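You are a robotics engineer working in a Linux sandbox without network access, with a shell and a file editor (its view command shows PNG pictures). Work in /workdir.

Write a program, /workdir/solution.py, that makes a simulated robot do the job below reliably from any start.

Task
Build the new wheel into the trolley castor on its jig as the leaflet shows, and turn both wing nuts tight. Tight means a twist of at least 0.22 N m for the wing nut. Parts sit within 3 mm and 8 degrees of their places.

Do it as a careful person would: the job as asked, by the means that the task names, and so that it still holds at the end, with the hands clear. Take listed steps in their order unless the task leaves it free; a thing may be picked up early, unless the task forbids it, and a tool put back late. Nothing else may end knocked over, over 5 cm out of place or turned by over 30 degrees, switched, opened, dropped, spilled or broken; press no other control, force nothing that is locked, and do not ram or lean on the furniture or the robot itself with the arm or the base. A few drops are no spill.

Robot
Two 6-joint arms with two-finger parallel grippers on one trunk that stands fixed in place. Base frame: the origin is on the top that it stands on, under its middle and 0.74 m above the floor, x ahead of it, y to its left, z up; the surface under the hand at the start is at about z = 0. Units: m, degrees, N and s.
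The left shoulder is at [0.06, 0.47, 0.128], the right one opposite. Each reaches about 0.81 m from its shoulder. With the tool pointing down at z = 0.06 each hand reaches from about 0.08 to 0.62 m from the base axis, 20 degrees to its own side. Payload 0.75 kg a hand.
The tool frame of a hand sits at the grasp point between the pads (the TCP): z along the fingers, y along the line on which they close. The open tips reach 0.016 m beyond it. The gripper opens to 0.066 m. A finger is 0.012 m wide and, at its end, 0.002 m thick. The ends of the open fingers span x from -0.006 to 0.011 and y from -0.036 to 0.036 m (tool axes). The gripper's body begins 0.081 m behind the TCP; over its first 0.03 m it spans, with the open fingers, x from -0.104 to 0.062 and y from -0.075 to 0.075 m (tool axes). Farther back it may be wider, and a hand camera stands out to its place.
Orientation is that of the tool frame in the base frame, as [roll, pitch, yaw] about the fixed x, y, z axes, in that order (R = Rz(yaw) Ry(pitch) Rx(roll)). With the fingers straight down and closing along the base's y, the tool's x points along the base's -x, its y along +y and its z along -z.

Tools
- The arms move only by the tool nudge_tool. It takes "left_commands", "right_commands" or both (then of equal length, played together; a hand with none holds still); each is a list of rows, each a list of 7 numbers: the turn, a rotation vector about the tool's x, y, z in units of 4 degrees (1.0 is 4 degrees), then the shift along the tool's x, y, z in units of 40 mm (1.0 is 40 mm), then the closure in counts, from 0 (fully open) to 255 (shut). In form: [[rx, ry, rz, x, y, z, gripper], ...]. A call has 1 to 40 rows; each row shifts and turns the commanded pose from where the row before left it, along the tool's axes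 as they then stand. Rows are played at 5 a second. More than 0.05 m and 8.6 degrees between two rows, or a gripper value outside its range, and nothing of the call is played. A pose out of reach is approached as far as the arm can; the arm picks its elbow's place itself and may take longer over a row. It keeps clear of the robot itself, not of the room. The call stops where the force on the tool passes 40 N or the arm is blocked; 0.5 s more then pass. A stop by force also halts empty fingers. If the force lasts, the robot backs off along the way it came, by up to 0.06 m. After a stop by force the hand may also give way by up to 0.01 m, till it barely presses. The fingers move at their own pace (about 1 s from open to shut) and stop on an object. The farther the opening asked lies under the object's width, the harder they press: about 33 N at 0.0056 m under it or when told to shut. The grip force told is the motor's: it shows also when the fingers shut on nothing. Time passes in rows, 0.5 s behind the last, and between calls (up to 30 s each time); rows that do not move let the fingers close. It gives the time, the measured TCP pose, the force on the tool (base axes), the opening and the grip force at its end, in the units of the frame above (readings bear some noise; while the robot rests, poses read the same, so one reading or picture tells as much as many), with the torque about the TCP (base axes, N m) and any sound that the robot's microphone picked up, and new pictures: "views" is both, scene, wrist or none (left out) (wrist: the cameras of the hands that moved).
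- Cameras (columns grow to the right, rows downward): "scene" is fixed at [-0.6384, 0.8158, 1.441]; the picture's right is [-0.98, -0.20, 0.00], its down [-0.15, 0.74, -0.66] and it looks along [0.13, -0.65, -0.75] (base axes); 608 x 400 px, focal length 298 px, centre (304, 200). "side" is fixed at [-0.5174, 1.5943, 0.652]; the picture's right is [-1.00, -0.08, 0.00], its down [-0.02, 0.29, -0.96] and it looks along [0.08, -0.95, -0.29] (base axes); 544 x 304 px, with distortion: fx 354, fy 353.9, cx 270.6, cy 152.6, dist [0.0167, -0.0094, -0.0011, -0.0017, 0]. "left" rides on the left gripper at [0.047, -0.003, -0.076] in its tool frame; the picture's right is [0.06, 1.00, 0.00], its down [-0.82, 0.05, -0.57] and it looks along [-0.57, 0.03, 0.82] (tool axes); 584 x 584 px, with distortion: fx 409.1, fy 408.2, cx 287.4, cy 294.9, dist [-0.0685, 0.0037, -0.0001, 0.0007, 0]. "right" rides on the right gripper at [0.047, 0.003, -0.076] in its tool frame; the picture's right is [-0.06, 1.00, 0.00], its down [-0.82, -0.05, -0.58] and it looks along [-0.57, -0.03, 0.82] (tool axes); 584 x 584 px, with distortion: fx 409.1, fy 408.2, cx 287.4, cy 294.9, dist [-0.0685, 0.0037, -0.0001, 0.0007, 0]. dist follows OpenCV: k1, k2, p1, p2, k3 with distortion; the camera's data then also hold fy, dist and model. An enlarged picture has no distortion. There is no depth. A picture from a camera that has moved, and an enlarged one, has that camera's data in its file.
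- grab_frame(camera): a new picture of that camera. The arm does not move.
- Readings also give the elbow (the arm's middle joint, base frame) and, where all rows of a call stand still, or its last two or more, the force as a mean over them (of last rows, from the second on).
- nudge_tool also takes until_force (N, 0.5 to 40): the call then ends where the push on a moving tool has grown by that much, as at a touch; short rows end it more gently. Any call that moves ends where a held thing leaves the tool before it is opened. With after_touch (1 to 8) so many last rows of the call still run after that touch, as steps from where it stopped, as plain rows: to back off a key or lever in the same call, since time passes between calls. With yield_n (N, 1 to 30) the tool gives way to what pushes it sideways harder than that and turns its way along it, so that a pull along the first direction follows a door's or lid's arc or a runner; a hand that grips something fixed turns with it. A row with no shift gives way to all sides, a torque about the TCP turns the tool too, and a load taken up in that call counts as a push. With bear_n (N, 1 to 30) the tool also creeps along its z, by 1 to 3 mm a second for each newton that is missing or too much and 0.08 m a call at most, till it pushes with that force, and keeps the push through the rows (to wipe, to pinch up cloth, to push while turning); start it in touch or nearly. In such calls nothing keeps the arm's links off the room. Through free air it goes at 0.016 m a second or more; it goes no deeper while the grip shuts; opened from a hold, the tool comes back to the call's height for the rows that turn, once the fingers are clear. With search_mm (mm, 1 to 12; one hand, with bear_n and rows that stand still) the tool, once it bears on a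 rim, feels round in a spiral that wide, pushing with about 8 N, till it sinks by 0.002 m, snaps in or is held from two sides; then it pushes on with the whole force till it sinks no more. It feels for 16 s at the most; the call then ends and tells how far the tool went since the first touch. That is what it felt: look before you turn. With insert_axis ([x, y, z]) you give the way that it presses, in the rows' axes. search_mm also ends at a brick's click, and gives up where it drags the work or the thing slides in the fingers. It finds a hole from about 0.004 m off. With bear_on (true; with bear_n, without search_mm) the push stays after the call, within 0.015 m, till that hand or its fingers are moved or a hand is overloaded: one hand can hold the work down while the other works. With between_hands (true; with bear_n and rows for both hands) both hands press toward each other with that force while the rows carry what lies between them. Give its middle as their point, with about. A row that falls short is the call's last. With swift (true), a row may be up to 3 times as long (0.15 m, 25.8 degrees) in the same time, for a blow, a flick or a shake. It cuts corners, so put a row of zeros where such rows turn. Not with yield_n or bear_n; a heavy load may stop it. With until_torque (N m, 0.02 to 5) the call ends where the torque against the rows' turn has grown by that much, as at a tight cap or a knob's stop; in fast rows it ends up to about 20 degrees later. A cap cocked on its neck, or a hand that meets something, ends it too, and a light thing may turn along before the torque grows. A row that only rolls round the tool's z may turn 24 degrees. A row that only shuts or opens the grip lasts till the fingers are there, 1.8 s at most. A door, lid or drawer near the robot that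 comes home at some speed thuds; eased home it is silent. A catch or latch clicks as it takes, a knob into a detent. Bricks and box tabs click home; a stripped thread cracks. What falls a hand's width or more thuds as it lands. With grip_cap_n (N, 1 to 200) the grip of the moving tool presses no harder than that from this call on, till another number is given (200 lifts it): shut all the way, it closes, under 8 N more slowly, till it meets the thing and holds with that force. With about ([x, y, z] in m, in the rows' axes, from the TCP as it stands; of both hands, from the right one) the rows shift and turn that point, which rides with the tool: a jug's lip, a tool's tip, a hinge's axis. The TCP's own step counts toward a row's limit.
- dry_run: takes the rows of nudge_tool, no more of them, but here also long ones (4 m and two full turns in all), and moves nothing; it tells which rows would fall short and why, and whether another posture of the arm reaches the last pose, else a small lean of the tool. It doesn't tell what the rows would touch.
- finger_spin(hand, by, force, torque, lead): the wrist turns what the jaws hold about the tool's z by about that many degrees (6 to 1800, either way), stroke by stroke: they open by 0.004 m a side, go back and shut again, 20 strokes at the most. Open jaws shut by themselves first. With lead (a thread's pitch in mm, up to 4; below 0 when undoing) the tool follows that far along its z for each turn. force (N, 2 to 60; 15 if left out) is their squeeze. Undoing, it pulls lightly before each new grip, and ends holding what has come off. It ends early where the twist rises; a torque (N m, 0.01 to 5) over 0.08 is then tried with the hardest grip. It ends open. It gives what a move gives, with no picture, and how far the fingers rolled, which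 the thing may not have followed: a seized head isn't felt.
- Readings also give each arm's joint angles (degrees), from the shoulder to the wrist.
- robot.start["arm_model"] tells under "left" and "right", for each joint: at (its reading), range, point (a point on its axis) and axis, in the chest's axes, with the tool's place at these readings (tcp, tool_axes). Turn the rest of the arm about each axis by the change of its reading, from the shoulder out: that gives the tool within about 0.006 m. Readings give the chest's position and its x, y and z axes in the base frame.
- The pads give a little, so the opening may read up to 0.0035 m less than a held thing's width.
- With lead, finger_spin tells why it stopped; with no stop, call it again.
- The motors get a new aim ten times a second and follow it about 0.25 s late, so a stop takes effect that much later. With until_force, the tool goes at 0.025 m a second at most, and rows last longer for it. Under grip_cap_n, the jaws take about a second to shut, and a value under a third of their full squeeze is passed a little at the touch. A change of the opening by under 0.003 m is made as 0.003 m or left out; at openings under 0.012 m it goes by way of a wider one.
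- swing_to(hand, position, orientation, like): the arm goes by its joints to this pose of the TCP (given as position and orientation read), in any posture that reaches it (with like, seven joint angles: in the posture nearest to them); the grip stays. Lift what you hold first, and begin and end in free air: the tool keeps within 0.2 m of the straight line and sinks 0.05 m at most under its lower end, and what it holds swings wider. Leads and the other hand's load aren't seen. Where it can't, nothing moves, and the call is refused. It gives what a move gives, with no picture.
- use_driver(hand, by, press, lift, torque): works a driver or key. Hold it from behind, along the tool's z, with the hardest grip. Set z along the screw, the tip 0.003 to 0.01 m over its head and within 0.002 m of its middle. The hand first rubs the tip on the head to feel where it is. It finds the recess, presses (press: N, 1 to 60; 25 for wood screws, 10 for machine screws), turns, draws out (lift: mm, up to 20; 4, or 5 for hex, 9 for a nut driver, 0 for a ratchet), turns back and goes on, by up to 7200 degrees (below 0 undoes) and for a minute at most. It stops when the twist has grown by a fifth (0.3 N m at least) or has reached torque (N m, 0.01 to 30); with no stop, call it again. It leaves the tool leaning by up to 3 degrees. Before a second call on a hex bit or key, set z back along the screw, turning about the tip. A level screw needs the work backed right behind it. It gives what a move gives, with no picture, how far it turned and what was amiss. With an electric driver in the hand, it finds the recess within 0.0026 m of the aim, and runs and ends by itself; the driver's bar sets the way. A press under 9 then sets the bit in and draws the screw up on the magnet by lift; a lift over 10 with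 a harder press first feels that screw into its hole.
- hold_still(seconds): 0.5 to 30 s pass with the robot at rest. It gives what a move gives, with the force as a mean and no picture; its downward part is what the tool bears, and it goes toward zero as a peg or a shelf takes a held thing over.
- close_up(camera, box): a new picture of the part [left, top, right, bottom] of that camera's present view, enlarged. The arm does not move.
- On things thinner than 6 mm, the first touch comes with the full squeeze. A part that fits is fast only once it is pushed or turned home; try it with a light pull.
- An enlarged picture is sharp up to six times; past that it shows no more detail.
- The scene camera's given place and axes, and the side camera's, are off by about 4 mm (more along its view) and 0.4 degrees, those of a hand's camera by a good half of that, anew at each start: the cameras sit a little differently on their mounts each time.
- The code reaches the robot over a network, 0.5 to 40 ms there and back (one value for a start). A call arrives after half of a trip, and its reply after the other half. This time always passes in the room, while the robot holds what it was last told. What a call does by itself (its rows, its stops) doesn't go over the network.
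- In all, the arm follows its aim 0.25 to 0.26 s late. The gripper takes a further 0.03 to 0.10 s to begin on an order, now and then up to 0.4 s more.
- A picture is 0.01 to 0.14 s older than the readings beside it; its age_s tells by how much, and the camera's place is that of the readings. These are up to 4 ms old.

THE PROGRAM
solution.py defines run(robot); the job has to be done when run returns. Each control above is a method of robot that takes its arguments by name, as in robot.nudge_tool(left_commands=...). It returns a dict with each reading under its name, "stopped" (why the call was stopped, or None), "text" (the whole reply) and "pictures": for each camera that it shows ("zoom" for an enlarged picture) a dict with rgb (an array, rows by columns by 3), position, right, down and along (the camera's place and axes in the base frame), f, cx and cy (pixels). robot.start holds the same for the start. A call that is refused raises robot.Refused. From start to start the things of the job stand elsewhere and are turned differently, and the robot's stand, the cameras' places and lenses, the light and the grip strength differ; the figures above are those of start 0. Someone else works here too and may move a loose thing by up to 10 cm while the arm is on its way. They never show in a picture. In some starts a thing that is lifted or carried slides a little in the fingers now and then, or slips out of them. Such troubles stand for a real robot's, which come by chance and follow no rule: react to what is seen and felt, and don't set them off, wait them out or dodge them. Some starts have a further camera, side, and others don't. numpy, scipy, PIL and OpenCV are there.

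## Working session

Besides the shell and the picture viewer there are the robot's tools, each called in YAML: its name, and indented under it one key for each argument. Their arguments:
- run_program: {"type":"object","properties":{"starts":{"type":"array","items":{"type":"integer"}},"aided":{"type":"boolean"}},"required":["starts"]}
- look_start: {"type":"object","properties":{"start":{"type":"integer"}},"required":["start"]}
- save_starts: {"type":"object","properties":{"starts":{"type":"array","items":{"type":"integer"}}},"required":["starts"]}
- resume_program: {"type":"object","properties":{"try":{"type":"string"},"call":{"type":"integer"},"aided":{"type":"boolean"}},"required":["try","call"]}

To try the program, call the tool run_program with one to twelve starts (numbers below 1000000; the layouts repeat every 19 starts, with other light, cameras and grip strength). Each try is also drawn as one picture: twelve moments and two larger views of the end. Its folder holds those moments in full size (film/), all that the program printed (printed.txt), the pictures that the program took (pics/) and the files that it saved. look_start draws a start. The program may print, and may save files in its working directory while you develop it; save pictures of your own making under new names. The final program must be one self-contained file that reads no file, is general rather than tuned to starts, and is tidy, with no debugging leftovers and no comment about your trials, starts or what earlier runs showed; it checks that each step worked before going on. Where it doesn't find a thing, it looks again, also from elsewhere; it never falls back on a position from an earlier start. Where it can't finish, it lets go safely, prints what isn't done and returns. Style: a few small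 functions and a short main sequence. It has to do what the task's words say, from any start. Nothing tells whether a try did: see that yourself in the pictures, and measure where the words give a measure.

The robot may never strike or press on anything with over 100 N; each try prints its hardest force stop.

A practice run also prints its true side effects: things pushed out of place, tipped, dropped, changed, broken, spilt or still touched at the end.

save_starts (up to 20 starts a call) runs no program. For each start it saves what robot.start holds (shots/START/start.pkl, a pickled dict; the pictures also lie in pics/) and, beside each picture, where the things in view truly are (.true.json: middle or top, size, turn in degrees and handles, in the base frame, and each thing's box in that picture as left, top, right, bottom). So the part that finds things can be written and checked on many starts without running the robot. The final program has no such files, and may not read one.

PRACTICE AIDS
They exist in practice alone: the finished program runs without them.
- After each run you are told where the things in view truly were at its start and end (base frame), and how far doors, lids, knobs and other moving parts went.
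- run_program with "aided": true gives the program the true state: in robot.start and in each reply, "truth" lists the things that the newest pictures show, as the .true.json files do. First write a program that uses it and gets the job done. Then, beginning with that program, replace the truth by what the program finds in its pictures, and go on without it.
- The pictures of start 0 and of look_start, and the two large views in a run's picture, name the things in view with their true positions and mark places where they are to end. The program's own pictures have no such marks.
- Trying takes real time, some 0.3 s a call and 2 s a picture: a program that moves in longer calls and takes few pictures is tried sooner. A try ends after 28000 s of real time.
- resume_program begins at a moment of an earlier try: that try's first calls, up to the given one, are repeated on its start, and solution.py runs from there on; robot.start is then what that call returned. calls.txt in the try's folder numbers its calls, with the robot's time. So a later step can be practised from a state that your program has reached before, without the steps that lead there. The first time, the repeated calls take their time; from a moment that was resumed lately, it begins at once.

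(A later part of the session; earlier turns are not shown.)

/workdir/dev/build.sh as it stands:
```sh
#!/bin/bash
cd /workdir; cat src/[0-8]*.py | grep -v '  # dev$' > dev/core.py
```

```bash
cd /workdir && ls && wc -l src/*.py && cat dev/mkfull.sh && cat dev/hook.py | head -80 && awk 'length>120 {print FILENAME": "FNR": "length}' src/*.py
```

```text
__pycache__
dev
exp
pics
runs
shots
solution.py
src
start0
   96 src/10_base.py
  206 src/20_view.py
   47 src/30_jig.py
  210 src/35_parts.py
  270 src/40_arm.py
  150 src/50_calib.py
  183 src/60_find.py
  191 src/70_handle.py
  123 src/72_fit.py
   76 src/75_nut.py
   92 src/80_steps.py
   14 src/90_main.py
 1658 total
#!/bin/bash
# mkfull.sh : solution.py = sources + harness + main (with notes)
cd /workdir; dev/build.sh; cat src/[0-8]*.py dev/hook.py src/9*.py > solution.py; python3 -m py_compile solution.py
# ---- development harness (not part of the final program)
import pickle as _pickle, traceback as _tb, time as _time
_LOG = {'f': None, 'n': 0, 'calls': 0}
def _dump(x):
    if _LOG['f'] is not None:
        _pickle.dump(x, _LOG['f']); _LOG['f'].flush()
def mark(tag, **data):
    _dump(('mark', tag, data))
def _strip(reply):
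    r = dict(reply)
    if r.get('pictures'):
        ps = {}
        for k, p in r['pictures'].items():
            p = dict(p); p['png'] = cv2.imencode('.png', p.pop('rgb'), [cv2.IMWRITE_PNG_COMPRESSION, 1])[1]; ps[k] = p
        r['pictures'] = ps
    return r
class Logged:
    def __init__(self, robot):
        _NOTE['robot'] = self; self._r = robot; self.start = robot.start; self.Refused = robot.Refused; self.last = robot.start
        self.truth = robot.start.get('truth')
        if type(robot).__name__ != 'Replay':
            _LOG['f'] = open('log.pkl', 'wb')
        _dump(('start', None, _strip(robot.start)))
    def __getattr__(self, name):
        def call(**kw):
            try:
                reply = getattr(self._r, name)(**kw)
            except self.Refused as e:
                _dump(('refused', (name, kw), str(e))); raise
            _LOG['calls'] += 1
            _dump(("call", (name, kw), _strip(reply))); self.last = reply if "t" in reply else self.last
            if reply.get('truth'): self.truth = reply['truth']
            return reply
        return call
_NOTE = {'n': 0, 'robot': None, 'save': True}
def note(tag, view=None, kind=None, outline=None, pose=None, **data):
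    words = []
    for k, v in data.items():
        if isinstance(v, np.ndarray) and v.shape == (6,) and k != 'angles':
            v = np.r_[v[:3] * 1e3, np.degrees(v[3:])].round(2).tolist()
        elif isinstance(v, np.ndarray):
            v = (v * (1e3 if np.abs(v).max() < 0.5 and k not in ('force', 'torque') else 1)).round(2).tolist()
        elif isinstance(v, float):
            v = round(v * (1e3 if abs(v) < 0.1 and k not in ('support', 'torque', 'force') else 1), 2)
        words.append(f'{k}={v}')
    if pose is not None:
        words.append(f'at={(pose.t * 1e3).round(1).tolist()} tilt={pose.tilt:.1f} sup={getattr(pose, "support", 0):.2f}/{getattr(pose, "seen", 0)}')
    name = ''
    if view is not None and _NOTE['save']:
        _NOTE['n'] += 1; name = f'n{_NOTE["n"]:03d}_{tag}.jpg'
        im = np.clip(view.rgb[..., ::-1], 0, 255).astype(np.uint8).copy()
        im[cv2.morphologyEx(view.free, cv2.MORPH_GRADIENT, np.ones((2, 2))) > 0] = (255, 0, 255)
        outline = outline or (kind and kind.outline)
        if outline and pose is not None:
            e = outline(pose.inverse()(view.camera.t) / MM) * MM
            for q in view.pixels(pose(e[:, :3])):
                if np.all(np.abs(q) < 3000): cv2.circle(im, tuple(int(round(x * 16)) for x in q), 20, (0, 255, 0), -1, cv2.LINE_AA, 4)
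        cv2.imwrite(name, im)
    r = _NOTE['robot']
    with open('notes.txt', 'a') as f:
        print(f'[{_LOG["calls"]} {r.last["t"] if r else 0:.0f}s {_time.time() - _T0:.0f}] {tag}', kind.name if kind else '', name[:4], *words, file=f)

_T0 = _time.time()
def checkpoint(bench, **extra):
    """Save the program's state so that a resumed try can go on from this call."""
    state = dict(jig=(bench.jig.R, bench.jig.t), built=[(k.name, p.R, p.t) for k, p in bench.built],
                 busy=bench.busy and bench.busy.name, extra=extra, calls=_LOG['calls'],
                 arms=[dict(offsets=a.offsets, lag=a.lag, closure=a.closure, neutral=a.neutral, mount=(a.mount.R, a.mount.t)) for a in bench.arms],
                 start=_strip(bench.robot.start))
    _pickle.dump(state, open(f'state_{_LOG["calls"]}.pkl', 'wb')); note('checkpoint', **{k: v for k, v in extra.items() if isinstance(v, int)})
def restore(robot, path):
    state = _pickle.load(open(path, 'rb')); now = robot.start; start = state['start']
    for p in start['pictures'].values(): p['rgb'] = cv2.imdecode(p['png'], cv2.IMREAD_COLOR)
    robot.start = start; bench = Bench(robot); bench.jig = Pose(*state['jig']); _LOG['calls'] = state['calls']
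    _dump(('origin', None, _strip(start)))
    if 't' not in now: now = robot.hold_still(seconds=0.5)
    robot.last = now
    kinds = {k.name: k for k in (GUARD, BEARING, SPACER, WHEEL, PLATE, WASHER, NUT)}
    bench.built = [(kinds[n], Pose(R, t)) for n, R, t in state['built']]
    for arm, a in zip(bench.arms, state['arms']):
src/35_parts.py: 4: 124
src/35_parts.py: 14: 130
src/35_parts.py: 16: 130
src/35_parts.py: 44: 121
src/35_parts.py: 90: 123
src/35_parts.py: 109: 136
src/35_parts.py: 112: 147
src/35_parts.py: 116: 195
src/35_parts.py: 117: 121
src/35_parts.py: 198: 131
src/40_arm.py: 159: 126
src/40_arm.py: 174: 144
src/40_arm.py: 265: 129
src/60_find.py: 6: 135
src/60_find.py: 47: 125
src/60_find.py: 91: 122
src/60_find.py: 109: 125
src/60_find.py: 171: 132
src/70_handle.py: 65: 121
src/70_handle.py: 98: 127
src/75_nut.py: 70: 124
src/80_steps.py: 44: 142
```

```bash
cd /workdir && cat src/10_base.py src/20_view.py src/30_jig.py
```

```text
from itertools import chain

import cv2
import numpy as np
from scipy.optimize import least_squares
from scipy.spatial.transform import Rotation

MM = 0.001
X, Y, UP = np.eye(3)
DOWN = np.diag([-1.0, 1.0, -1.0])


# ---------------------------------------------------------------- geometry

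def turn(vector):
    """Rotation matrix of a rotation vector."""
    return cv2.Rodrigues(np.asarray(vector, float))[0]


def turn_of(matrix):
    """Rotation vector of a rotation matrix."""
    return Rotation.from_matrix(matrix).as_rotvec()


def about(axis, degrees):
    return turn(np.radians(degrees) * axis)


def unit(v):
    return v / np.maximum(np.linalg.norm(v, axis=-1, keepdims=True), 1e-12)


def norm(v):
    return float(np.linalg.norm(v))


def heading(v):
    return float(np.degrees(np.arctan2(v[1], v[0])))


def wrap(degrees, period=360.0):
    return (degrees + period / 2) % period - period / 2


def align(a, b):
    """The least rotation that takes direction a to direction b."""
    axis = np.cross(a, b)
    return turn(unit(axis) * np.arctan2(norm(axis), a @ b))


class Pose:
    """A rigid transform; called with points, it carries them along."""

    def __init__(self, R=np.eye(3), t=(0, 0, 0)):
        self.R, self.t = np.array(R, float), np.array(t, float)

    def __call__(self, points):
        return np.asarray(points) @ self.R.T + self.t

    def __matmul__(self, other):
        return Pose(self.R @ other.R, self(other.t))

    def inverse(self):
        return Pose(self.R.T, -self.t @ self.R)

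    def moved(self, shift):
        return Pose(self.R, self.t + shift)

    def nudged(self, step):
        return Pose(turn(step[3:]) @ self.R, self.t + step[:3])

    def step_to(self, other):
        return np.r_[other.t - self.t, turn_of(other.R @ self.R.T)]

    @property
    def axis(self):
        return self.R[:, 2]

    @property
    def yaw(self):
        return heading(self.R[:, 0])

    @property
    def tilt(self):
        return float(np.degrees(np.arccos(np.clip(self.R[2, 2], -1, 1))))


def flat_pose(position, yaw=0.0):
    return Pose(about(UP, yaw), position)


def squared_up(matrix):
    u, _, v = np.linalg.svd(np.array(matrix, float))
    return u @ v


# ---------------------------------------------------------------- pictures

# Two convex bodies that cover a finger and its carriage (mm, tool axes, y from the pad outward).
FINGER_BODIES = (
    [(9.5, 0, 15.7), (-0.9, 0, 15.7), (9.5, 2, 15.7), (-25, 6, -50), (22, 30, -50), (22, 1, -50)],
    [(32, 2, -50), (32, 50, -50), (20, 2, -62), (20, 50, -62), (0, 3, -50)])


class View:
    """A picture, freed of distortion, and the pose of its camera.

    `warmth` and `green` tell how much a pixel's colour differs from `neutral`, that of the table.
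    """

    def __init__(self, picture, camera, neutral=(0.0, 0.0)):
        rgb = picture["rgb"]
        self.camera = camera
        self.focal = np.array([picture["f"], picture.get("fy", picture["f"])])
        self.centre = np.array([picture["cx"], picture["cy"]], float)
        if "dist" in picture:
            K = np.array([[self.focal[0], 0, self.centre[0]], [0, self.focal[1], self.centre[1]], [0, 0, 1]])
            rgb = cv2.undistort(rgb, K, np.array(picture["dist"], float))
        self.rgb = cv2.GaussianBlur(rgb.astype(np.float32), (0, 0), 0.8)
        self.tone = np.sqrt(self.rgb / max(np.percentile(self.rgb, 80), 40) + 0.03)
        red, green, blue = np.log(self.rgb + 6).transpose(2, 0, 1)
        self.warmth, self.green = red - blue - float(neutral[0]), green - (red + blue) / 2 - float(neutral[1])
        self.free = np.zeros(rgb.shape[:2], np.uint8)
        self.free[3:-3, 3:-3] = 1

    def pixels(self, points):
        local = (np.asarray(points) - self.camera.t) @ self.camera.R
        return local[..., :2] / np.maximum(local[..., 2:], 0.005) * self.focal + self.centre

    def rays(self, pixels):
        flat = (np.asarray(pixels, float) - self.centre) / self.focal
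        return np.concatenate([flat, np.ones(flat.shape[:-1] + (1,))], -1) @ self.camera.R.T

    def on_plane(self, pixels, z):
        rays = self.rays(pixels)
        return self.camera.t + rays * (z - self.camera.t[2]) / np.minimum(rays[..., 2:], -1e-3)

    def scale(self, point):
        """Pixels per metre at a point."""
        return self.focal[0] / max((point - self.camera.t) @ self.camera.axis, 0.02)

    def hide(self, points, margin=1.0 * MM):
        """Leave out what the convex body round these points covers."""
        hull = cv2.convexHull(np.clip(self.pixels(points), -2e4, 2e4).round().astype(np.int32))
        cv2.fillConvexPoly(self.free, hull, 0)
        cv2.polylines(self.free, [hull], True, 0, int(2 * margin * self.scale(points[0])) + 2)

    def hide_fingers(self, tool, opening):
        for side in (-1, 1):
            for body in FINGER_BODIES:
                self.hide(tool((np.array(body) * MM + [0, opening / 2, 0]) * [1, side, 1]))

    def sample(self, image, pixels):
        pixels = np.asarray(pixels, np.float32)
        return cv2.remap(image, pixels[..., 0], pixels[..., 1], cv2.INTER_LINEAR)

    def shows(self, points):
        return self.sample(self.free, self.pixels(points).reshape(-1, 1, 2))[:, 0] > 0


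def plan_grid(centre, half, step):
    """Points of a level square round a centre: rows go along x, columns along y."""
    ticks = np.arange(-round(half / step), round(half / step) + 1) * step
    return np.stack(np.meshgrid(ticks, ticks, [0.0], indexing="ij"), -1)[:, :, 0] + centre


# ---------------------------------------------------------------- outlines and their fit
# An outline is a function of the eye's place in a thing's own frame. It returns the edges seen
# from there as rows of point and tangent, in mm.

def line(a, b, count=None):
    a, b = np.array(a, float), np.array(b, float)
    count = count or max(3, round(norm(b - a) / 3))
    points = a + (b - a) * (np.arange(count)[:, None] + 0.5) / count
    return np.hstack([points, np.tile(unit(b - a), (count, 1))])


def circle(radius, z, x=0.0, count=None, facing=None, span=360.0):
    """A level circle, or that arc of it which faces a direction."""
    count = count or int(np.clip(radius * 5, 24, 72) * span / 360) + 1
    angles = np.radians((np.arange(count) + 0.5) / count * span - span / 2 + (0 if facing is None else heading(facing)))
    c, s, zero = np.cos(angles), np.sin(angles), np.zeros(count)
    return np.stack([x + radius * c, radius * s, z + zero, -s, c, zero], 1)


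def flanks(radius, low, high, eye, x=0.0, count=6):
    """The two lines along which an upright cylinder's wall turns out of sight."""
    to_eye = eye[:2] - [x, 0]
    spread = np.degrees(np.arccos(min(radius / norm(to_eye), 0.9)))
    feet = [radius * about(UP, heading(to_eye) + side * spread)[:, 0] + [x, 0, 0] for side in (-1, 1)]
    return np.vstack([line(foot + low * UP, foot + high * UP, count) for foot in feet])


def slab(corners, low, high, eye):
    """The level part of the silhouette of an upright prism; its corners go anticlockwise."""
    edges = []
    for a, b in zip(corners, np.roll(corners, -1, 0)):
        faces_eye = (b[1] - a[1]) * (eye[0] - a[0]) - (b[0] - a[0]) * (eye[1] - a[1]) > 0
        z = low if faces_eye else high
        edges.append(line([*a, z], [*b, z])[1:-1])
    return np.vstack(edges)


def rectangle(x0, x1, half_width):
    return np.array([(x0, -half_width), (x1, -half_width), (x1, half_width), (x0, half_width)], float)


def edge_offsets(view, pixels, normals, reach, image=None):
    """Along each normal: where the best edge lies, and how strong it is.

    With an image of one channel, only edges count at which that channel falls along the normal.
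    """
    steps = np.arange(-np.ceil(reach) - 2, np.ceil(reach) + 2.1, 0.5)
    scan = pixels[:, None] + steps[:, None] * normals[:, None]
    across = normals[:, None, ::-1] * [1.2, -1.2]
    profile = sum(view.sample(view.tone if image is None else image, scan + k * across) for k in (-1, 0, 1)) / 3
    slope = profile[:, :-4] - profile[:, 4:]
    if image is None:
        slope = np.linalg.norm(slope, axis=2)
    before, middle, after = slope[:, :-2], slope[:, 1:-1], slope[:, 2:]
    steps = steps[3:-3]
    peaks = (middle >= before) & (middle > after) & (view.sample(view.free, scan[:, 3:-3]) > 0)
    merit = np.where(peaks, np.sqrt(np.maximum(middle, 0)) * (1 - 0.6 * (steps / (reach + 1)) ** 2), 0)
    best = np.arange(len(pixels)), merit.argmax(1)
    bend = np.minimum(before[best] - 2 * middle[best] + after[best], -1e-6)
    return steps[best[1]] + 0.25 * (before[best] - after[best]) / bend, middle[best] * (merit[best] > 0)


def match_edges(view, outline, pose, reach, image=None):
    """The outline's points in sight, their normals in the picture, and the edges found there."""
    edges = outline(pose.inverse()(view.camera.t) / MM) * MM
    edges = edges[view.shows(pose(edges[:, :3]))]
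    if len(edges) == 0:
        return np.zeros((0, 3)), np.zeros((0, 2)), np.zeros((0, 2)), np.zeros(0), np.zeros(0)
    pixels = view.pixels(pose(edges[:, :3]))
    normals = unit(view.pixels(pose(edges[:, :3] + 0.1 * edges[:, 3:])) - pixels)[:, ::-1] * [-1, 1]
    offsets, strength = edge_offsets(view, pixels, normals, reach, image)
    return edges[:, :3], normals, pixels + offsets[:, None] * normals, offsets, strength


def fit(views, outline, pose, reaches, doubt, images=None):
    """Move a pose till its outline lies on the edges that the views show.

    reaches: how far to look for edges in each round (mm). doubt: how far off the given pose may
    be, as three shifts (mm) and three turns (degrees). The result also carries `support`, the
    share of the outline in sight that lies on an edge, and `seen`, the number of such points.
    """
    first, prior = pose, np.diag(1 / (np.array(doubt) * ([MM] * 3 + [np.pi / 180] * 3)) ** 2)
    for reach in reaches:
        spans = [max(reach * MM * view.scale(pose.t), 1.5) for view in views]
        matches = [match_edges(view, outline, pose, span, images and images[i])
                   for i, (view, span) in enumerate(zip(views, spans))]
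        for _ in range(4):
            hessian, gradient = prior.copy(), prior @ pose.step_to(first)
            for view, span, (points, normals, found, _, strength) in zip(views, spans, matches):
                placed = pose(points)
                miss = ((found - view.pixels(placed)) * normals).sum(1)
                by_shift = np.stack([((view.pixels(placed + 1e-5 * axis) - view.pixels(placed)) * normals).sum(1)
                                     for axis in np.eye(3)], 1) / 1e-5
                jacobian = np.hstack([by_shift, np.cross(placed - pose.t, by_shift)])
                width = max(span / 3, 0.5)
                weight = np.clip(strength / 0.06 - 0.3, 0, 1) / (1 + (miss / width) ** 2) / (2 * width) ** 2
                hessian += jacobian.T @ (weight[:, None] * jacobian)
                gradient += jacobian.T @ (weight * miss)
            pose = pose.nudged(np.linalg.solve(hessian, gradient))
    hits = []
    for i, view in enumerate(views):
        near = max(0.2 * MM * view.scale(pose.t), 0.8)
        _, _, _, offsets, strength = match_edges(view, outline, pose, 2 * near, images and images[i])
        hits += list((np.abs(offsets) < near) & (strength > 0.03))
    pose.seen, pose.support = int(np.sum(hits)), float(np.sum(hits) / max(len(hits), 12))
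    pose.information = hessian - prior
    return pose


def match(view, outline, poses, half, step):
    """Shift each pose level by up to `half` to where its outline fits best; the best `score` comes first."""
    centre = np.mean([pose.t for pose in poses], 0)
    stencils = []
    for pose in poses:
        edges = outline(pose.inverse()(view.camera.t) / MM) * MM
        points, ahead = (view.on_plane(view.pixels(pose(edges[:, :3] + k * edges[:, 3:])), centre[2]) for k in (0, 0.1))
        stencils.append((np.round((points - centre)[:, :2] / step).astype(int), unit((ahead - points)[:, :2])))
    rim, size = max(np.abs(cells).max() for cells, _ in stencils), 2 * round(half / step) + 1
    pixels = view.pixels(plan_grid(centre, (size // 2 + rim) * step, step))
    spread = 0.5 * step * view.scale(centre)
    plan = view.sample(cv2.GaussianBlur(view.tone, (0, 0), spread) if spread > 0.8 else view.tone, pixels)
    gx, gy = (cv2.Sobel(plan, cv2.CV_32F, 1 - axis, axis) / 8 for axis in (1, 0))
    power = (gx * gx + gy * gy).sum(2) + 0.012 ** 2
    free = cv2.erode(view.sample(view.free, pixels), np.ones((3, 3)))
    across, slant = (gy * gy - gx * gx).sum(2) / power * free, (-2 * gx * gy).sum(2) / power * free
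    found = []
    for pose, (cells, tangents) in zip(poses, stencils):
        score = np.zeros((size, size), np.float32)
        for (i, j), (c, s) in zip(cells + rim, tangents.tolist()):
            score += (c * c - s * s) * across[i:i + size, j:j + size] + 2 * c * s * slant[i:i + size, j:j + size]
        at = np.unravel_index(score.argmax(), score.shape)
        found.append(pose.moved(np.r_[np.array(at) - size // 2, 0] * step))
        found[-1].score = score[at] / len(cells)
    return sorted(found, key=lambda pose: -pose.score)


# ---------------------------------------------------------------- the jig

AXLE, STUD, TIP = -60.0, 10.0, 82.0


def jig_base(eye):
    return slab(rectangle(-109.7, 109.7, 49.7), 0.3, 12.0, eye)


def jig_outline(eye):
    edges = [jig_base(eye), circle(3, TIP, AXLE), circle(3, TIP, STUD)]
    edges.append(line((-69, -17.8, 22.2 if eye[1] < -18 else 24), (-20, -17.8, 22.2 if eye[1] < -18 else 24)))
    edges.append(line((-69, 17.8, 22.2 if eye[1] > 18 else 24), (-20, 17.8, 22.2 if eye[1] > 18 else 24)))
    if np.hypot(eye[0] - AXLE, eye[1]) > 40:
        edges.append(flanks(3.87, 40, 64, eye, AXLE))
    return np.vstack(edges)


def blueness(view):
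    return np.clip(-view.warmth, 0.15, 0.6) * 1.6


def jig_guess(view):
    """Where a blue slab of the jig's size lies best in the view."""
    step = 4 * MM
    grid = plan_grid(np.array([0.25, view.camera.t[1], 12 * MM]), 0.32, step)
    pixels = view.pixels(grid)
    blue = view.sample(view.free * ((view.warmth < -0.42) * 2 - 1).astype(np.float32), pixels)
    spots = plan_grid(np.zeros(3), 0.14, step) / MM
    best = (0, None)
    for yaw in range(0, 180, 4):
        x, y, _ = np.abs(spots @ about(UP, yaw)).transpose(2, 0, 1)
        beyond = np.maximum(x - 110, y - 50)
        pattern = (beyond < -2) * ((y > 22) | (x > 85)) * 1.0 - 0.7 * (beyond > 4) * (beyond < 20)
        score = cv2.filter2D(blue, -1, pattern.astype(np.float32), borderType=cv2.BORDER_CONSTANT)
        at = np.unravel_index(score.argmax(), score.shape)
        if score[at] > best[0]:
            best = (score[at], flat_pose(grid[at] * [1, 1, 0], yaw))
    return best[1]


def fit_jig(views, pose, rough=True):
    if rough:
        pose = fit(views[:1], jig_base, pose, (14, 9, 5, 2.5), (20, 20, 10, 5, 5, 10), [blueness(views[0])])
    return fit(views, jig_outline, pose, (2.5, 1.5, 0.8, 0.5), (8, 8, 5, 3, 3, 3))
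```

```bash
cd /workdir && cat src/35_parts.py src/40_arm.py
```

```text
# ---------------------------------------------------------------- the parts
# Each part's own frame stands in the middle of its foot, with z up its bore.

WING = np.array([(8.8, 2.1), (11.7, 2.1), (18.8, 12.3), (17.4, 17.6), (15.6, 18.9), (12.3, 18.9), (10.3, 17.6), (6.5, 9.8)])
HOLES = 35.0        # from the side plate's lug to either hole; its x points to the stud's hole


def tube(eye, radius, height, rings):
    """A round body: the rings on the face that is seen, its wall's flanks, and its other end."""
    flip = eye[2] < height / 2
    side, rise = norm(eye[:2]), (-eye[2] if flip else eye[2] - height)
    span = 2 * np.degrees(np.arccos(min(radius / side, 1)))
    wall = height * (side - radius) / norm(eye)
    edges = [circle(ring, height) for ring in rings] if rise > side / 8 else [circle(radius - 0.4, height, facing=eye, span=span)]
    if wall > 2.5:
        edges += [circle(radius - 0.3, 0.2, facing=eye, span=span), flanks(radius, 0.8, height - 0.8, eye, count=int(wall / 1.3))]
    edges = np.vstack(edges)
    if flip:
        edges[:, 2] = height - edges[:, 2]
    return edges


def guard_outline(eye):
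    return np.vstack([circle(28.9, 4.8), circle(8.2, 6.0), circle(4.2, 5.7)])


def bearing_outline(eye):
    return tube(eye, 10.95, 7.0, (9.52, 6.22))


def spacer_outline(eye):
    return tube(eye, 6.95, 12.0, (6.41, 4.95))


def washer_outline(eye):
    return tube(eye, 11.0, 2.0, (10.6, 4.72))


def wheel_outline(eye):
    return np.vstack([circle(ring, 26.0) for ring in (38.83, 35.19, 15.65, 12.3)])


def plate_outline(eye):
    edges = [line((-44, y, 3), (44, y, 3)) for y in (-18.1, 18.1)] + [line((x, -10, 3), (x, 10, 3)) for x in (-53, 47.8)]
    edges += [circle(4.45, 3.0, x) for x in (-HOLES, HOLES)] + [slab(rectangle(-11.3, 11.3, 7.8), 11.6, 11.6, eye)]
    return np.vstack(edges)


def inside_nut(points):
    x, y, z = np.moveaxis(points, -1, 0)
    inside = (np.abs(y) < 1.7) & (np.abs(x) > 6.5)
    for a, b in zip(WING[:-1], WING[1:]):
        inside &= (b[0] - a[0]) * (z - a[1]) - (b[1] - a[1]) * (np.abs(x) - a[0]) > 0.3 * norm(b - a)
    return inside | (np.hypot(x, y) < 8.3) & (np.hypot(x, y) > 5.2) & (np.abs(z - 4.5) < 4.1)


def nut_outline(eye):
    edges = [tube(eye, 8.9, 9.0, (8.57, 4.93))]
    for a, b in zip(WING[:-1], WING[1:]):
        for side in (-1, 1):
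            wall_seen = (b[1] - a[1]) * (side * eye[0] - a[0]) - (b[0] - a[0]) * (eye[2] - a[1]) > 0
            for y in (-1.9, 1.9):
                if wall_seen or y * (eye[1] - y) > 0:
                    edges.append(line((side * a[0], y, a[1]), (side * b[0], y, b[1]), max(1, round(norm(b - a) / 1.6))))
    edges = np.vstack(edges)
    rays = edges[:, None, :3] + np.arange(1, 25, 1.2)[:, None] * unit(eye - edges[:, None, :3])
    return edges[~inside_nut(rays).any(1)]


def is_steel(view):
    return (view.warmth < -0.09) & (view.warmth > -0.42) | (view.rgb.min(2) > 235)


def is_red(view):
    return (view.warmth > 0.3) & (view.green < -0.15)


def is_brass(view):
    return (view.warmth > 0.28) & (view.green > 0.1)


class Kind:
    """What is known of one kind of part (mm)."""

    def __init__(self, name, outline, colour, size, grip, face, level, turns=((0, 0),), yaws=range(0, 360, 15)):
        self.name, self.outline, self.colour = name, outline, colour
        self.radius, self.height = np.array(size) * MM
        self.middle = UP * self.height / 2
        self.grain = min(self.radius, 14 * MM + self.radius / 5) / 22     # the step of a search for it
        self.width, self.hold, self.rim = np.array(grip) * MM   # fingers: opening, ends over its foot, opening to press it
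        self.yaws = yaws                # the ways in which the hand can stand to it
        self.face = face * MM           # points of its surface that show its colour
        self.level = level * MM         # about how high its foot lies in store
        self.turns = [about(UP, yaw) @ about(X, tilt) for yaw, tilt in turns]     # the ways in which it can lie

    def hull(self, pose):
        """Points round the whole of the part."""
        if self.outline is plate_outline:
            return pose(np.array([(x, y, z) for x in (-53, 48) for y in (-18, 18) for z in (0, 6)]) * MM)
        return pose(np.vstack([circle(self.radius / MM, z, count=16)[:, :3] for z in (0, self.height / MM)]) * MM)


def all_round(tilt, period, step):
    return [(yaw, tilt) for yaw in range(0, period, step)]


GUARD = Kind("thread guard", guard_outline, is_red, (29, 6), (58, 0.5, 13), circle(20, 5)[:, :3], 10)
BEARING = Kind("bearing", bearing_outline, is_steel, (11, 7), (22, 2.0, 13), circle(8, 7)[:, :3], 10)
SPACER = Kind("brass spacer", spacer_outline, is_brass, (7, 12), (14, 4, 10.5), np.vstack([circle(6, z)[:, :3] for z in (2, 6, 10)]), 4,
              [(0, 0)] + all_round(90, 180, 12))
WHEEL = Kind("wheel", wheel_outline, is_steel, (48, 26), (31.4, 19, 26), circle(37, 25)[:, :3], 10)
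PLATE = Kind("side plate", plate_outline, is_steel, (53, 12), (16, 5, 8), np.vstack([line((-45, y, 3), (45, y, 3))[:, :3] for y in (-13, 13)]), 14,
             all_round(0, 360, 5), (0, 180))
WASHER = Kind("washer", washer_outline, is_steel, (11, 2), (22, -3.5, 14), circle(8, 2)[:, :3], 12,
              [(0, 0)] + all_round(28, 360, 45) + all_round(50, 360, 24))
NUT = Kind("wing nut", nut_outline, is_steel, (19, 20), (37.6, 10.5, 0), np.vstack([circle(6.5, 6)[:, :3], line((10, 0, 8), (15, 0, 17), 8)[:, :3], line((-10, 0, 8), (-15, 0, 17), 8)[:, :3]]), 3,
           all_round(0, 180, 10) + all_round(90, 360, 12) + all_round(122, 360, 12) + all_round(150, 360, 12), (90, 270))


def refine(view, kind, pose, start=1.0, doubt=(10, 10, 10, 6, 6, 10)):
    """Fit a part's pose closely."""
    pixel = 1 / (MM * view.scale(pose.t))
    size = start * kind.radius / MM / 12
    return fit([view], kind.outline, pose, [max(size * k, 2 * pixel, 0.25) for k in (1.5, 1, 0.6, 0.35, 0.2)], doubt)


def has_colour(view, kind, pose):
    face = pose(kind.face)
    face = face[view.shows(face)]
    if len(face) < 5:
        return False
    share = view.sample(kind.colour(view).astype(np.float32), view.pixels(face)[:, None]).mean()
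    return share > (0.25 if kind is NUT else 0.6)


def home_in(view, kind, pose, half):
    """The best fit of a part that lies about as in a pose, but up to `half` aside and a little nearer or farther."""
    sight = pose(kind.middle) - view.camera.t
    poses = [pose.moved(share * sight) for share in np.linspace(-0.075, 0.075, 7)]
    step = max(kind.grain / 2, 0.8 / view.scale(pose.t))
    starts = match(view, kind.outline, poses, half, step)[:3]
    return max((refine(view, kind, start, 0.5) for start in starts), key=merit)


def merit(pose):
    return pose.support * min(pose.seen / 40, 1)


def likelihood(pose):
    return merit(pose) + 0.1 * (pose.tilt < 5)


def recognise(view, kind, point, half, closely=False):
    """The best pose for a part whose middle is seen within `half` of a point, or None.

    Steel that leans may mirror the table, so from close by a good outline counts without the colour.
    """
    poses = [Pose(R, point - R @ kind.middle) for R in kind.turns]
    ranked = match(view, kind.outline, poses, half, max(kind.grain, 0.8 / view.scale(point)))
    ranked = [pose for pose in ranked[:4] if pose.score > 0.75 * ranked[0].score]
    fits = [refine(view, kind, pose) for pose in ranked]
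    if closely:
        fits += [home_in(view, kind, pose, 3 * MM) for pose in ranked] + [home_in(view, kind, poses[0], half)]
    fits = [pose for pose in fits if has_colour(view, kind, pose) or closely and pose.tilt > 20 and merit(pose) > 0.75]
    return max(fits, key=likelihood, default=None)


def polish(view, kind, part):
    """Try a fit mirrored about the line of sight and turned a little each way, and keep the best."""
    for degrees in (14, 7):
        turns = [about(axis, degrees) for axis in (X, -X, Y, -Y, UP, -UP)] + [about(unit(part.t - view.camera.t), 180)]
        poses = [Pose(R @ part.R, part(kind.middle) - R @ part.R @ kind.middle) for R in turns]
        part = max([part] + [home_in(view, kind, pose, 3 * MM) for pose in poses], key=likelihood)
    return part


def identify(view, kind, point):
    """The pose of a part near a point in a close picture, or None where there is none for sure."""
    part = recognise(view, kind, point, 18 * MM, closely=True)
    if part and likelihood(part) < (0.8 if kind is NUT else 0.9):
        again = recognise(view, kind, part(kind.middle), 8 * MM, closely=True)
        part = polish(view, kind, max(part, again or part, key=likelihood))
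    note("identify", kind=kind, pose=part)  # dev
    if part and merit(part) > (0.62 if kind is NUT else 0.68) and part(kind.middle)[2] > -6 * MM:
        return part
    return None


def disc(radius):
    return cv2.getStructuringElement(cv2.MORPH_ELLIPSE, (2 * radius + 1,) * 2)


def blobs(view, kind, jig):
    """Places on the table with a patch of the part's colour and size that does not belong to something broader."""
    step = 2 * MM
    grid = plan_grid(np.r_[view.camera.t[:2], kind.level + kind.height / 2], 0.36, step)
    pixels = view.pixels(grid)
    free, colour, warmth = (view.sample(image.astype(np.float32), pixels) for image in (view.free, kind.colour(view), view.warmth))
    near = (view.camera.t[2] > np.linalg.norm((grid - view.camera.t)[..., :2], axis=2)) & (grid[..., 0] < 0.43)
    width = min(kind.radius, 0.008 + kind.radius / 2) / step
    inner, outer = (cv2.GaussianBlur(colour * free, (0, 0), k * width) for k in (0.6, 1.6))
    score = inner - outer
    peaks = (score == cv2.dilate(score, disc(3))) & (score > 0.1) & near
    if kind.colour is is_steel and kind.radius < 0.02:
        blue = (warmth < -0.3) & np.any(np.abs(jig.inverse()(grid)) > [0.115, 0.055, 1], axis=2)
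        cool, seen = (cv2.filter2D(image * free, -1, disc(8)) for image in (np.maximum(colour, blue), 1))
        peaks &= cv2.dilate(np.uint8(cool > np.maximum(0.85 * seen, 150)), disc(12)) == 0
    return [grid[tuple(at)] for at in sorted(np.argwhere(peaks), key=lambda at: -score[tuple(at)])[:14]]


# ---------------------------------------------------------------- the arms

OPENING = 66.0 * MM
PAD = np.array([2.0, 0.0, 12.0]) * MM     # the middle of the pads' ends, in the tool frame
FINGER_END = 15.7 * MM


class Trouble(Exception):
    """A step did not work, but can be tried again."""


class Stuck(Exception):
    """The job cannot be finished."""


def finger_outline(opening):
    """The edges of both fingers, each with the finger on the same hand of its tangent."""
    edges = [((8.4, 0, 15.7), (-2.0, 0, 15.7), 8), ((-2.0, 0, 15.7), (-18.6, 4.6, -30), 24),
             ((13.0, 13.1, -10), (7.9, 2.1, 15.7), 20)]
    rows = []
    for side in (-1, 1):
        for a, b, count in edges:
            ends = [(np.array(end) + [0, opening / MM / 2, 0]) * [1, side, 1] for end in (a, b)]
            rows.append(line(*ends[::side], count + 2)[1:-1])
    return lambda eye: np.vstack(rows)


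def picture_camera(picture):
    axes = np.stack([picture["right"], picture["down"], picture["along"]], 1)
    return Pose(squared_up(axes), picture["position"])


class Arm:
    """One arm. Its poses are true ones: the joints' offsets and friction are allowed for here."""

    JOINTS = [0, 1, 3, 4, 5, 6]
    SOFTNESS = np.radians(1) / np.array([5.4, 5.4, 4.3, 2.2, 2.2, 0.3])     # a joint's give per N m

    def __init__(self, robot, name):
        self.robot, self.name = robot, name
        start = robot.start
        model, chest = start["arm_model"][name], np.array(start["chest position"])
        self.home_angles = np.radians(model["at"])[self.JOINTS]
        self.limits = np.radians(model["range"])[self.JOINTS]
        self.points = np.array(model["point"])[self.JOINTS] + chest
        self.axes = unit(np.array(model["axis"])[self.JOINTS])
        self.home = Pose(squared_up(np.transpose(model["tool_axes"])), model["tcp"] + chest)
        self.shoulder = self.points[1]
        self.side = np.sign(self.shoulder[1])
        self.offsets = np.zeros(6)      # true joint angles less read ones
        self.lag = np.zeros(6)          # commanded joint angles less read ones
        self.closure = 0.0
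        self.neutral = np.zeros(2)
        self.read(start)
        self.mount = self.tool.inverse() @ picture_camera(start["pictures"][name])

    # kinematics

    def chain(self, angles):
        """The tool's pose and its Jacobian."""
        R, t, points, axes = np.eye(3), np.zeros(3), [], []
        for point, axis, angle in zip(self.points, self.axes, angles - self.home_angles):
            points.append(R @ point + t)
            axes.append(R @ axis)
            R = R @ turn(axis * angle)
            t = points[-1] - R @ point
        pose = Pose(R, t) @ self.home
        return pose, np.vstack([np.cross(axes, pose.t - points).T, np.transpose(axes)])

    def solve(self, pose, angles):
        """The joint angles near the given ones for a pose, and by how much they miss it."""
        for _ in range(30):
            reached, jacobian = self.chain(angles)
            miss = reached.step_to(pose)
            if norm(miss) < 1e-5:
                break
            step = np.linalg.solve(jacobian.T @ jacobian + 1e-5 * np.eye(6), jacobian.T @ miss)
            angles = angles + step * min(1, 0.4 / np.abs(step).max())
        return angles, norm(miss)

    def posture(self, pose):
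        """The read joint angles for a true pose, or None where it is not well within reach."""
        outward = pose.t - 0.2 * pose.axis - self.shoulder
        if norm(outward) > 0.598:
            return None
        angles = np.radians([-self.side * heading(outward), 10, 80, 0, 85, 0])
        across = self.chain(angles)[0].R.T @ pose.R[:, 0]
        angles[5] = np.radians(heading(across)) * np.sign(self.axes[5] @ self.home.axis)
        angles, miss = self.solve(pose, angles)
        angles = np.radians(wrap(np.degrees(angles - self.offsets)))
        margin = np.radians([5, 4, 10, 70, 4, 4])
        inside = np.all(angles > self.limits[:, 0] + margin) and np.all(angles < self.limits[:, 1] - margin)
        return angles if miss < 1e-3 and inside and angles[4] > 0.25 else None

    def read(self, reply):
        self.reply = reply
        rotation = Rotation.from_euler("xyz", reply[f"{self.name}_orientation"], degrees=True).as_matrix()
        angles = np.radians(reply[f"{self.name}_joint angles"])[self.JOINTS]
        self.angles = self.solve(Pose(rotation, reply[f"{self.name}_position"]), angles)[0]
        self.opening = reply[f"{self.name}_grip_width"]
        self.force = np.array(reply[f"{self.name}_contact_force"])
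        self.torque = np.array(reply[f"{self.name}_wrist_torque"])

    @property
    def tool(self):
        return self.chain(self.angles + self.offsets)[0]

    @property
    def wrist(self):
        """The last joint's angle; it grows as the tool turns about its z."""
        return float(np.degrees(self.angles[5]) * np.sign(self.axes[5] @ self.home.axis))

    @property
    def holding(self):
        return self.closure > 250 and self.opening > 5 * MM

    def distance(self, point):
        return norm((point - self.shoulder)[:2])

    # motion

    def play(self, angles):
        """How far each joint's command has to lead for the joint to move at all."""
        return np.radians([0.15, 1.5 * self.distance(self.chain(angles)[0].t), 0.28, 0.1, 0.08, 0.03])

    def rows(self, path):
        """The rows that lead from the first of these joint angles through the others."""
        poses = [self.chain(angles)[0] for angles in path]
        steps = [a.inverse() @ b for a, b in zip(poses, poses[1:])]
        return [np.r_[np.degrees(turn_of(step.R)) / 4, step.t / 0.04, self.closure].tolist() for step in steps]

    def follow(self, path, **options):
        """Lead the joints through these read angles, a row for each."""
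        origin, before, lag = self.angles, self.angles, self.lag
        commands = [before + lag]
        for angles in path:
            play = self.play(angles)
            lag = np.clip(lag + 20 * (angles - before), -play, play)
            commands.append(angles + lag)
            before = angles
        self.send(self.rows(commands), **options)
        moved = self.angles - origin
        trailing = (np.abs(moved) > play + 0.003) & (len(path) < 3)
        lag = np.where(trailing, np.sign(moved) * play, np.clip(before + lag - self.angles, -play, play))
        self.lag = 0 * lag if self.reply["stopped"] else lag

    def send(self, rows, **options):
        rows = [[float(value) for value in row] for row in rows]
        self.read(self.robot.nudge_tool(**{f"{self.name}_commands": rows}, views="none", **options))
        if self.reply["stopped"]:  # dev
            note("STOPPED", why=self.reply["stopped"])  # dev

    def glide(self, pose, pace=30 * MM, **options):
        """Go straight to a pose, by `pace` a row at the most. Tells whether nothing stopped the arm."""
        goal, start = self.posture(pose), self.tool
        if goal is None:
            raise Trouble(f"the {self.name} arm cannot reach {pose.t.round(3)}")
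        origin, swing = self.angles, np.degrees(np.abs(goal - self.angles))
        count = max(norm(pose.t - start.t) / pace, (swing[0] + swing[5]) / 6.0, swing[1:5].sum() / 12.0, swing[3:5].sum() / 6)
        if count > 3:
            shares = np.linspace(0, 1, int(np.ceil(count * 1.3)) + 2)[1:]
            shares = shares - 0.3 * np.sin(2 * np.pi * shares) / (2 * np.pi)
        else:
            shares = np.linspace(0, 1, int(np.ceil(count + 1e-6)) + 1)[1:]
        path = []
        for share in shares:
            between = origin + share * (goal - origin) + self.offsets
            target = Pose(self.chain(between)[0].R, start.t + share * (pose.t - start.t))
            path.append(self.solve(target, between)[0] - self.offsets)
        for first in range(0, len(path), 40):
            self.follow(path[first:first + 40], **options)
            if self.reply["stopped"]:
                return False
            if "would meet" in self.reply["text"] and norm(self.chain(path[first:first + 40][-1])[0].t - self.chain(self.angles)[0].t) > 8 * MM:
                raise Trouble(f"the {self.name} arm would meet the robot")
        return True

    def raised(self, pose, point, rise):
        """The pose from which `settle` comes down by `rise` to a pose."""
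        out = (pose(point) - self.shoulder) * [1, 1, 0]
        R = turn(0.75 * rise * np.cross(out, UP) / (out @ out)) @ pose.R
        return Pose(R, pose(point) + rise * UP - R @ point)

    def settle(self, pose, point=PAD, across=0.5 * MM, guided=-np.inf, stride=2.5 * MM, patience=3):
        """Bring a point of the tool over its place in a pose and down to it. Returns how far above it stays.

        Only the shoulder lowers it and only light joints steer it, so that a touch does not push it aside.
        It waits to be centred before it sinks to the height `guided`, and below that it is no longer steered.
        It gives up after `patience` strides without headway, or where it presses hard.
        """
        stalls = rounds = 0
        while True:
            tool, jacobian = self.chain(self.angles + self.offsets)
            miss = np.r_[pose(point) - tool(point), tool.step_to(pose)[3:]]
            high, aside, over = -miss[2], norm(miss[:2]), tool(point)[2] - guided
            steered = over > 0
            there = high < 0.7 * MM or stalls >= patience
            sinking = not there and not (steered and over < 9 * MM and aside > across + over / 20 and rounds < 6)
            rounds += not sinking
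            note("settle", miss=miss, force=self.force)  # dev
            if there and (not steered or aside < across or rounds > 3) or self.force[2] > 17:
                return high
            miss *= (0.65 if aside < MM else 0.85) * steered
            miss[2] = -min(high, stride) * sinking
            jacobian[:3] += np.cross(jacobian[3:].T, tool.R @ point).T
            joints = [3, 4, 5] + [1] * bool(sinking) + [0] * bool(abs(miss[3:] @ jacobian[3:, 3]) > 0.009)
            weights = np.array([1, 1, 1 if sinking else 0, 0.01, 0.01, 0.01])
            step = np.zeros(6)
            step[joints] = np.linalg.lstsq(weights[:, None] * jacobian[:, joints], weights * miss, rcond=None)[0]
            self.follow([self.angles + step * min(1, 0.03 / max(np.abs(step).max(), 1e-9))])
            if sinking:
                stalls = stalls + 1 if self.tool(point)[2] - tool(point)[2] > 0.3 * miss[2] else 0

    def bear(self, pose, force):
        """Aim at a pose, with each joint's command leading by as much as it takes to bear a force there."""
        give = self.SOFTNESS[:, None] * self.chain(self.angles)[1][:3].T
        goal = self.solve(pose, self.angles + self.offsets)[0] - self.offsets
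        self.send(self.rows(np.linspace(self.angles - give @ self.force, goal - give @ force, 4)))
        self.lag = np.zeros(6)

    def ease(self):
        """Stop pressing down, without leaving the place."""
        for load in (16, 5):
            if self.force[2] > load + 5:
                self.bear(self.tool, load * UP)

    def spread(self, opening):
        """Let the fingers go to this opening during the next move."""
        self.closure = float(np.clip(255 * (1 - opening / OPENING), 0, 255))

    def grip(self, opening, **options):
        self.spread(opening)
        self.send([[0] * 6 + [self.closure]], **options)

    # sight

    def view_of(self, picture):
        view = View(picture, self.tool @ self.mount, self.neutral)
        view.hide_fingers(self.tool, self.opening)
        return view

    def look(self):
        return self.view_of(self.robot.grab_frame(camera=self.name)["pictures"][self.name])

    def look_closely(self, point, width):
        """An enlarged picture of what lies within `width` round a point."""
        lens = self.robot.start["pictures"][self.name]
        local = (self.tool @ self.mount).inverse()(point)
        flat, size = local[:2] / local[2], min(lens["rgb"].shape[:2])
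        middle = flat * (1 + lens["dist"][0] * (flat @ flat)) * lens["f"] + [lens["cx"], lens["cy"]]
        half = int(np.clip(width * lens["f"] / local[2], size / 6, size - 2) / 2)
        column, row = (int(value) for value in np.clip(middle, half, size - 1 - half))
        box = [column - half, row - half, column + half, row + half]
        return self.view_of(self.robot.close_up(camera=self.name, box=box)["pictures"]["zoom"])

    def find_mount(self):
        """Correct the camera's place on the hand by where it sees the fingers, and its colours by the table."""
        picture = self.robot.grab_frame(camera=self.name)["pictures"][self.name]
        view = self.view_of(picture)
        spots = plan_grid(self.tool.t * [1, 1, 0] + 0.1 * X, 0.2, 0.01).reshape(-1, 3)
        pixels = view.pixels(spots[view.shows(spots)])[:, None]
        self.neutral += [np.median(view.sample(colour, pixels)) for colour in (view.warmth, view.green)]
        view = View(picture, self.mount)
        darkness = -np.log(view.rgb.max(2) + 25) / 2
        fingers = fit([view], finger_outline(self.opening), Pose(), (6, 4, 2, 1, 0.5, 0.4), (3, 3, 3, .01, .01, .01), [darkness])
        if fingers.support > 0.6:
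            self.mount = fingers.inverse() @ self.mount
        return fingers.support > 0.6
```

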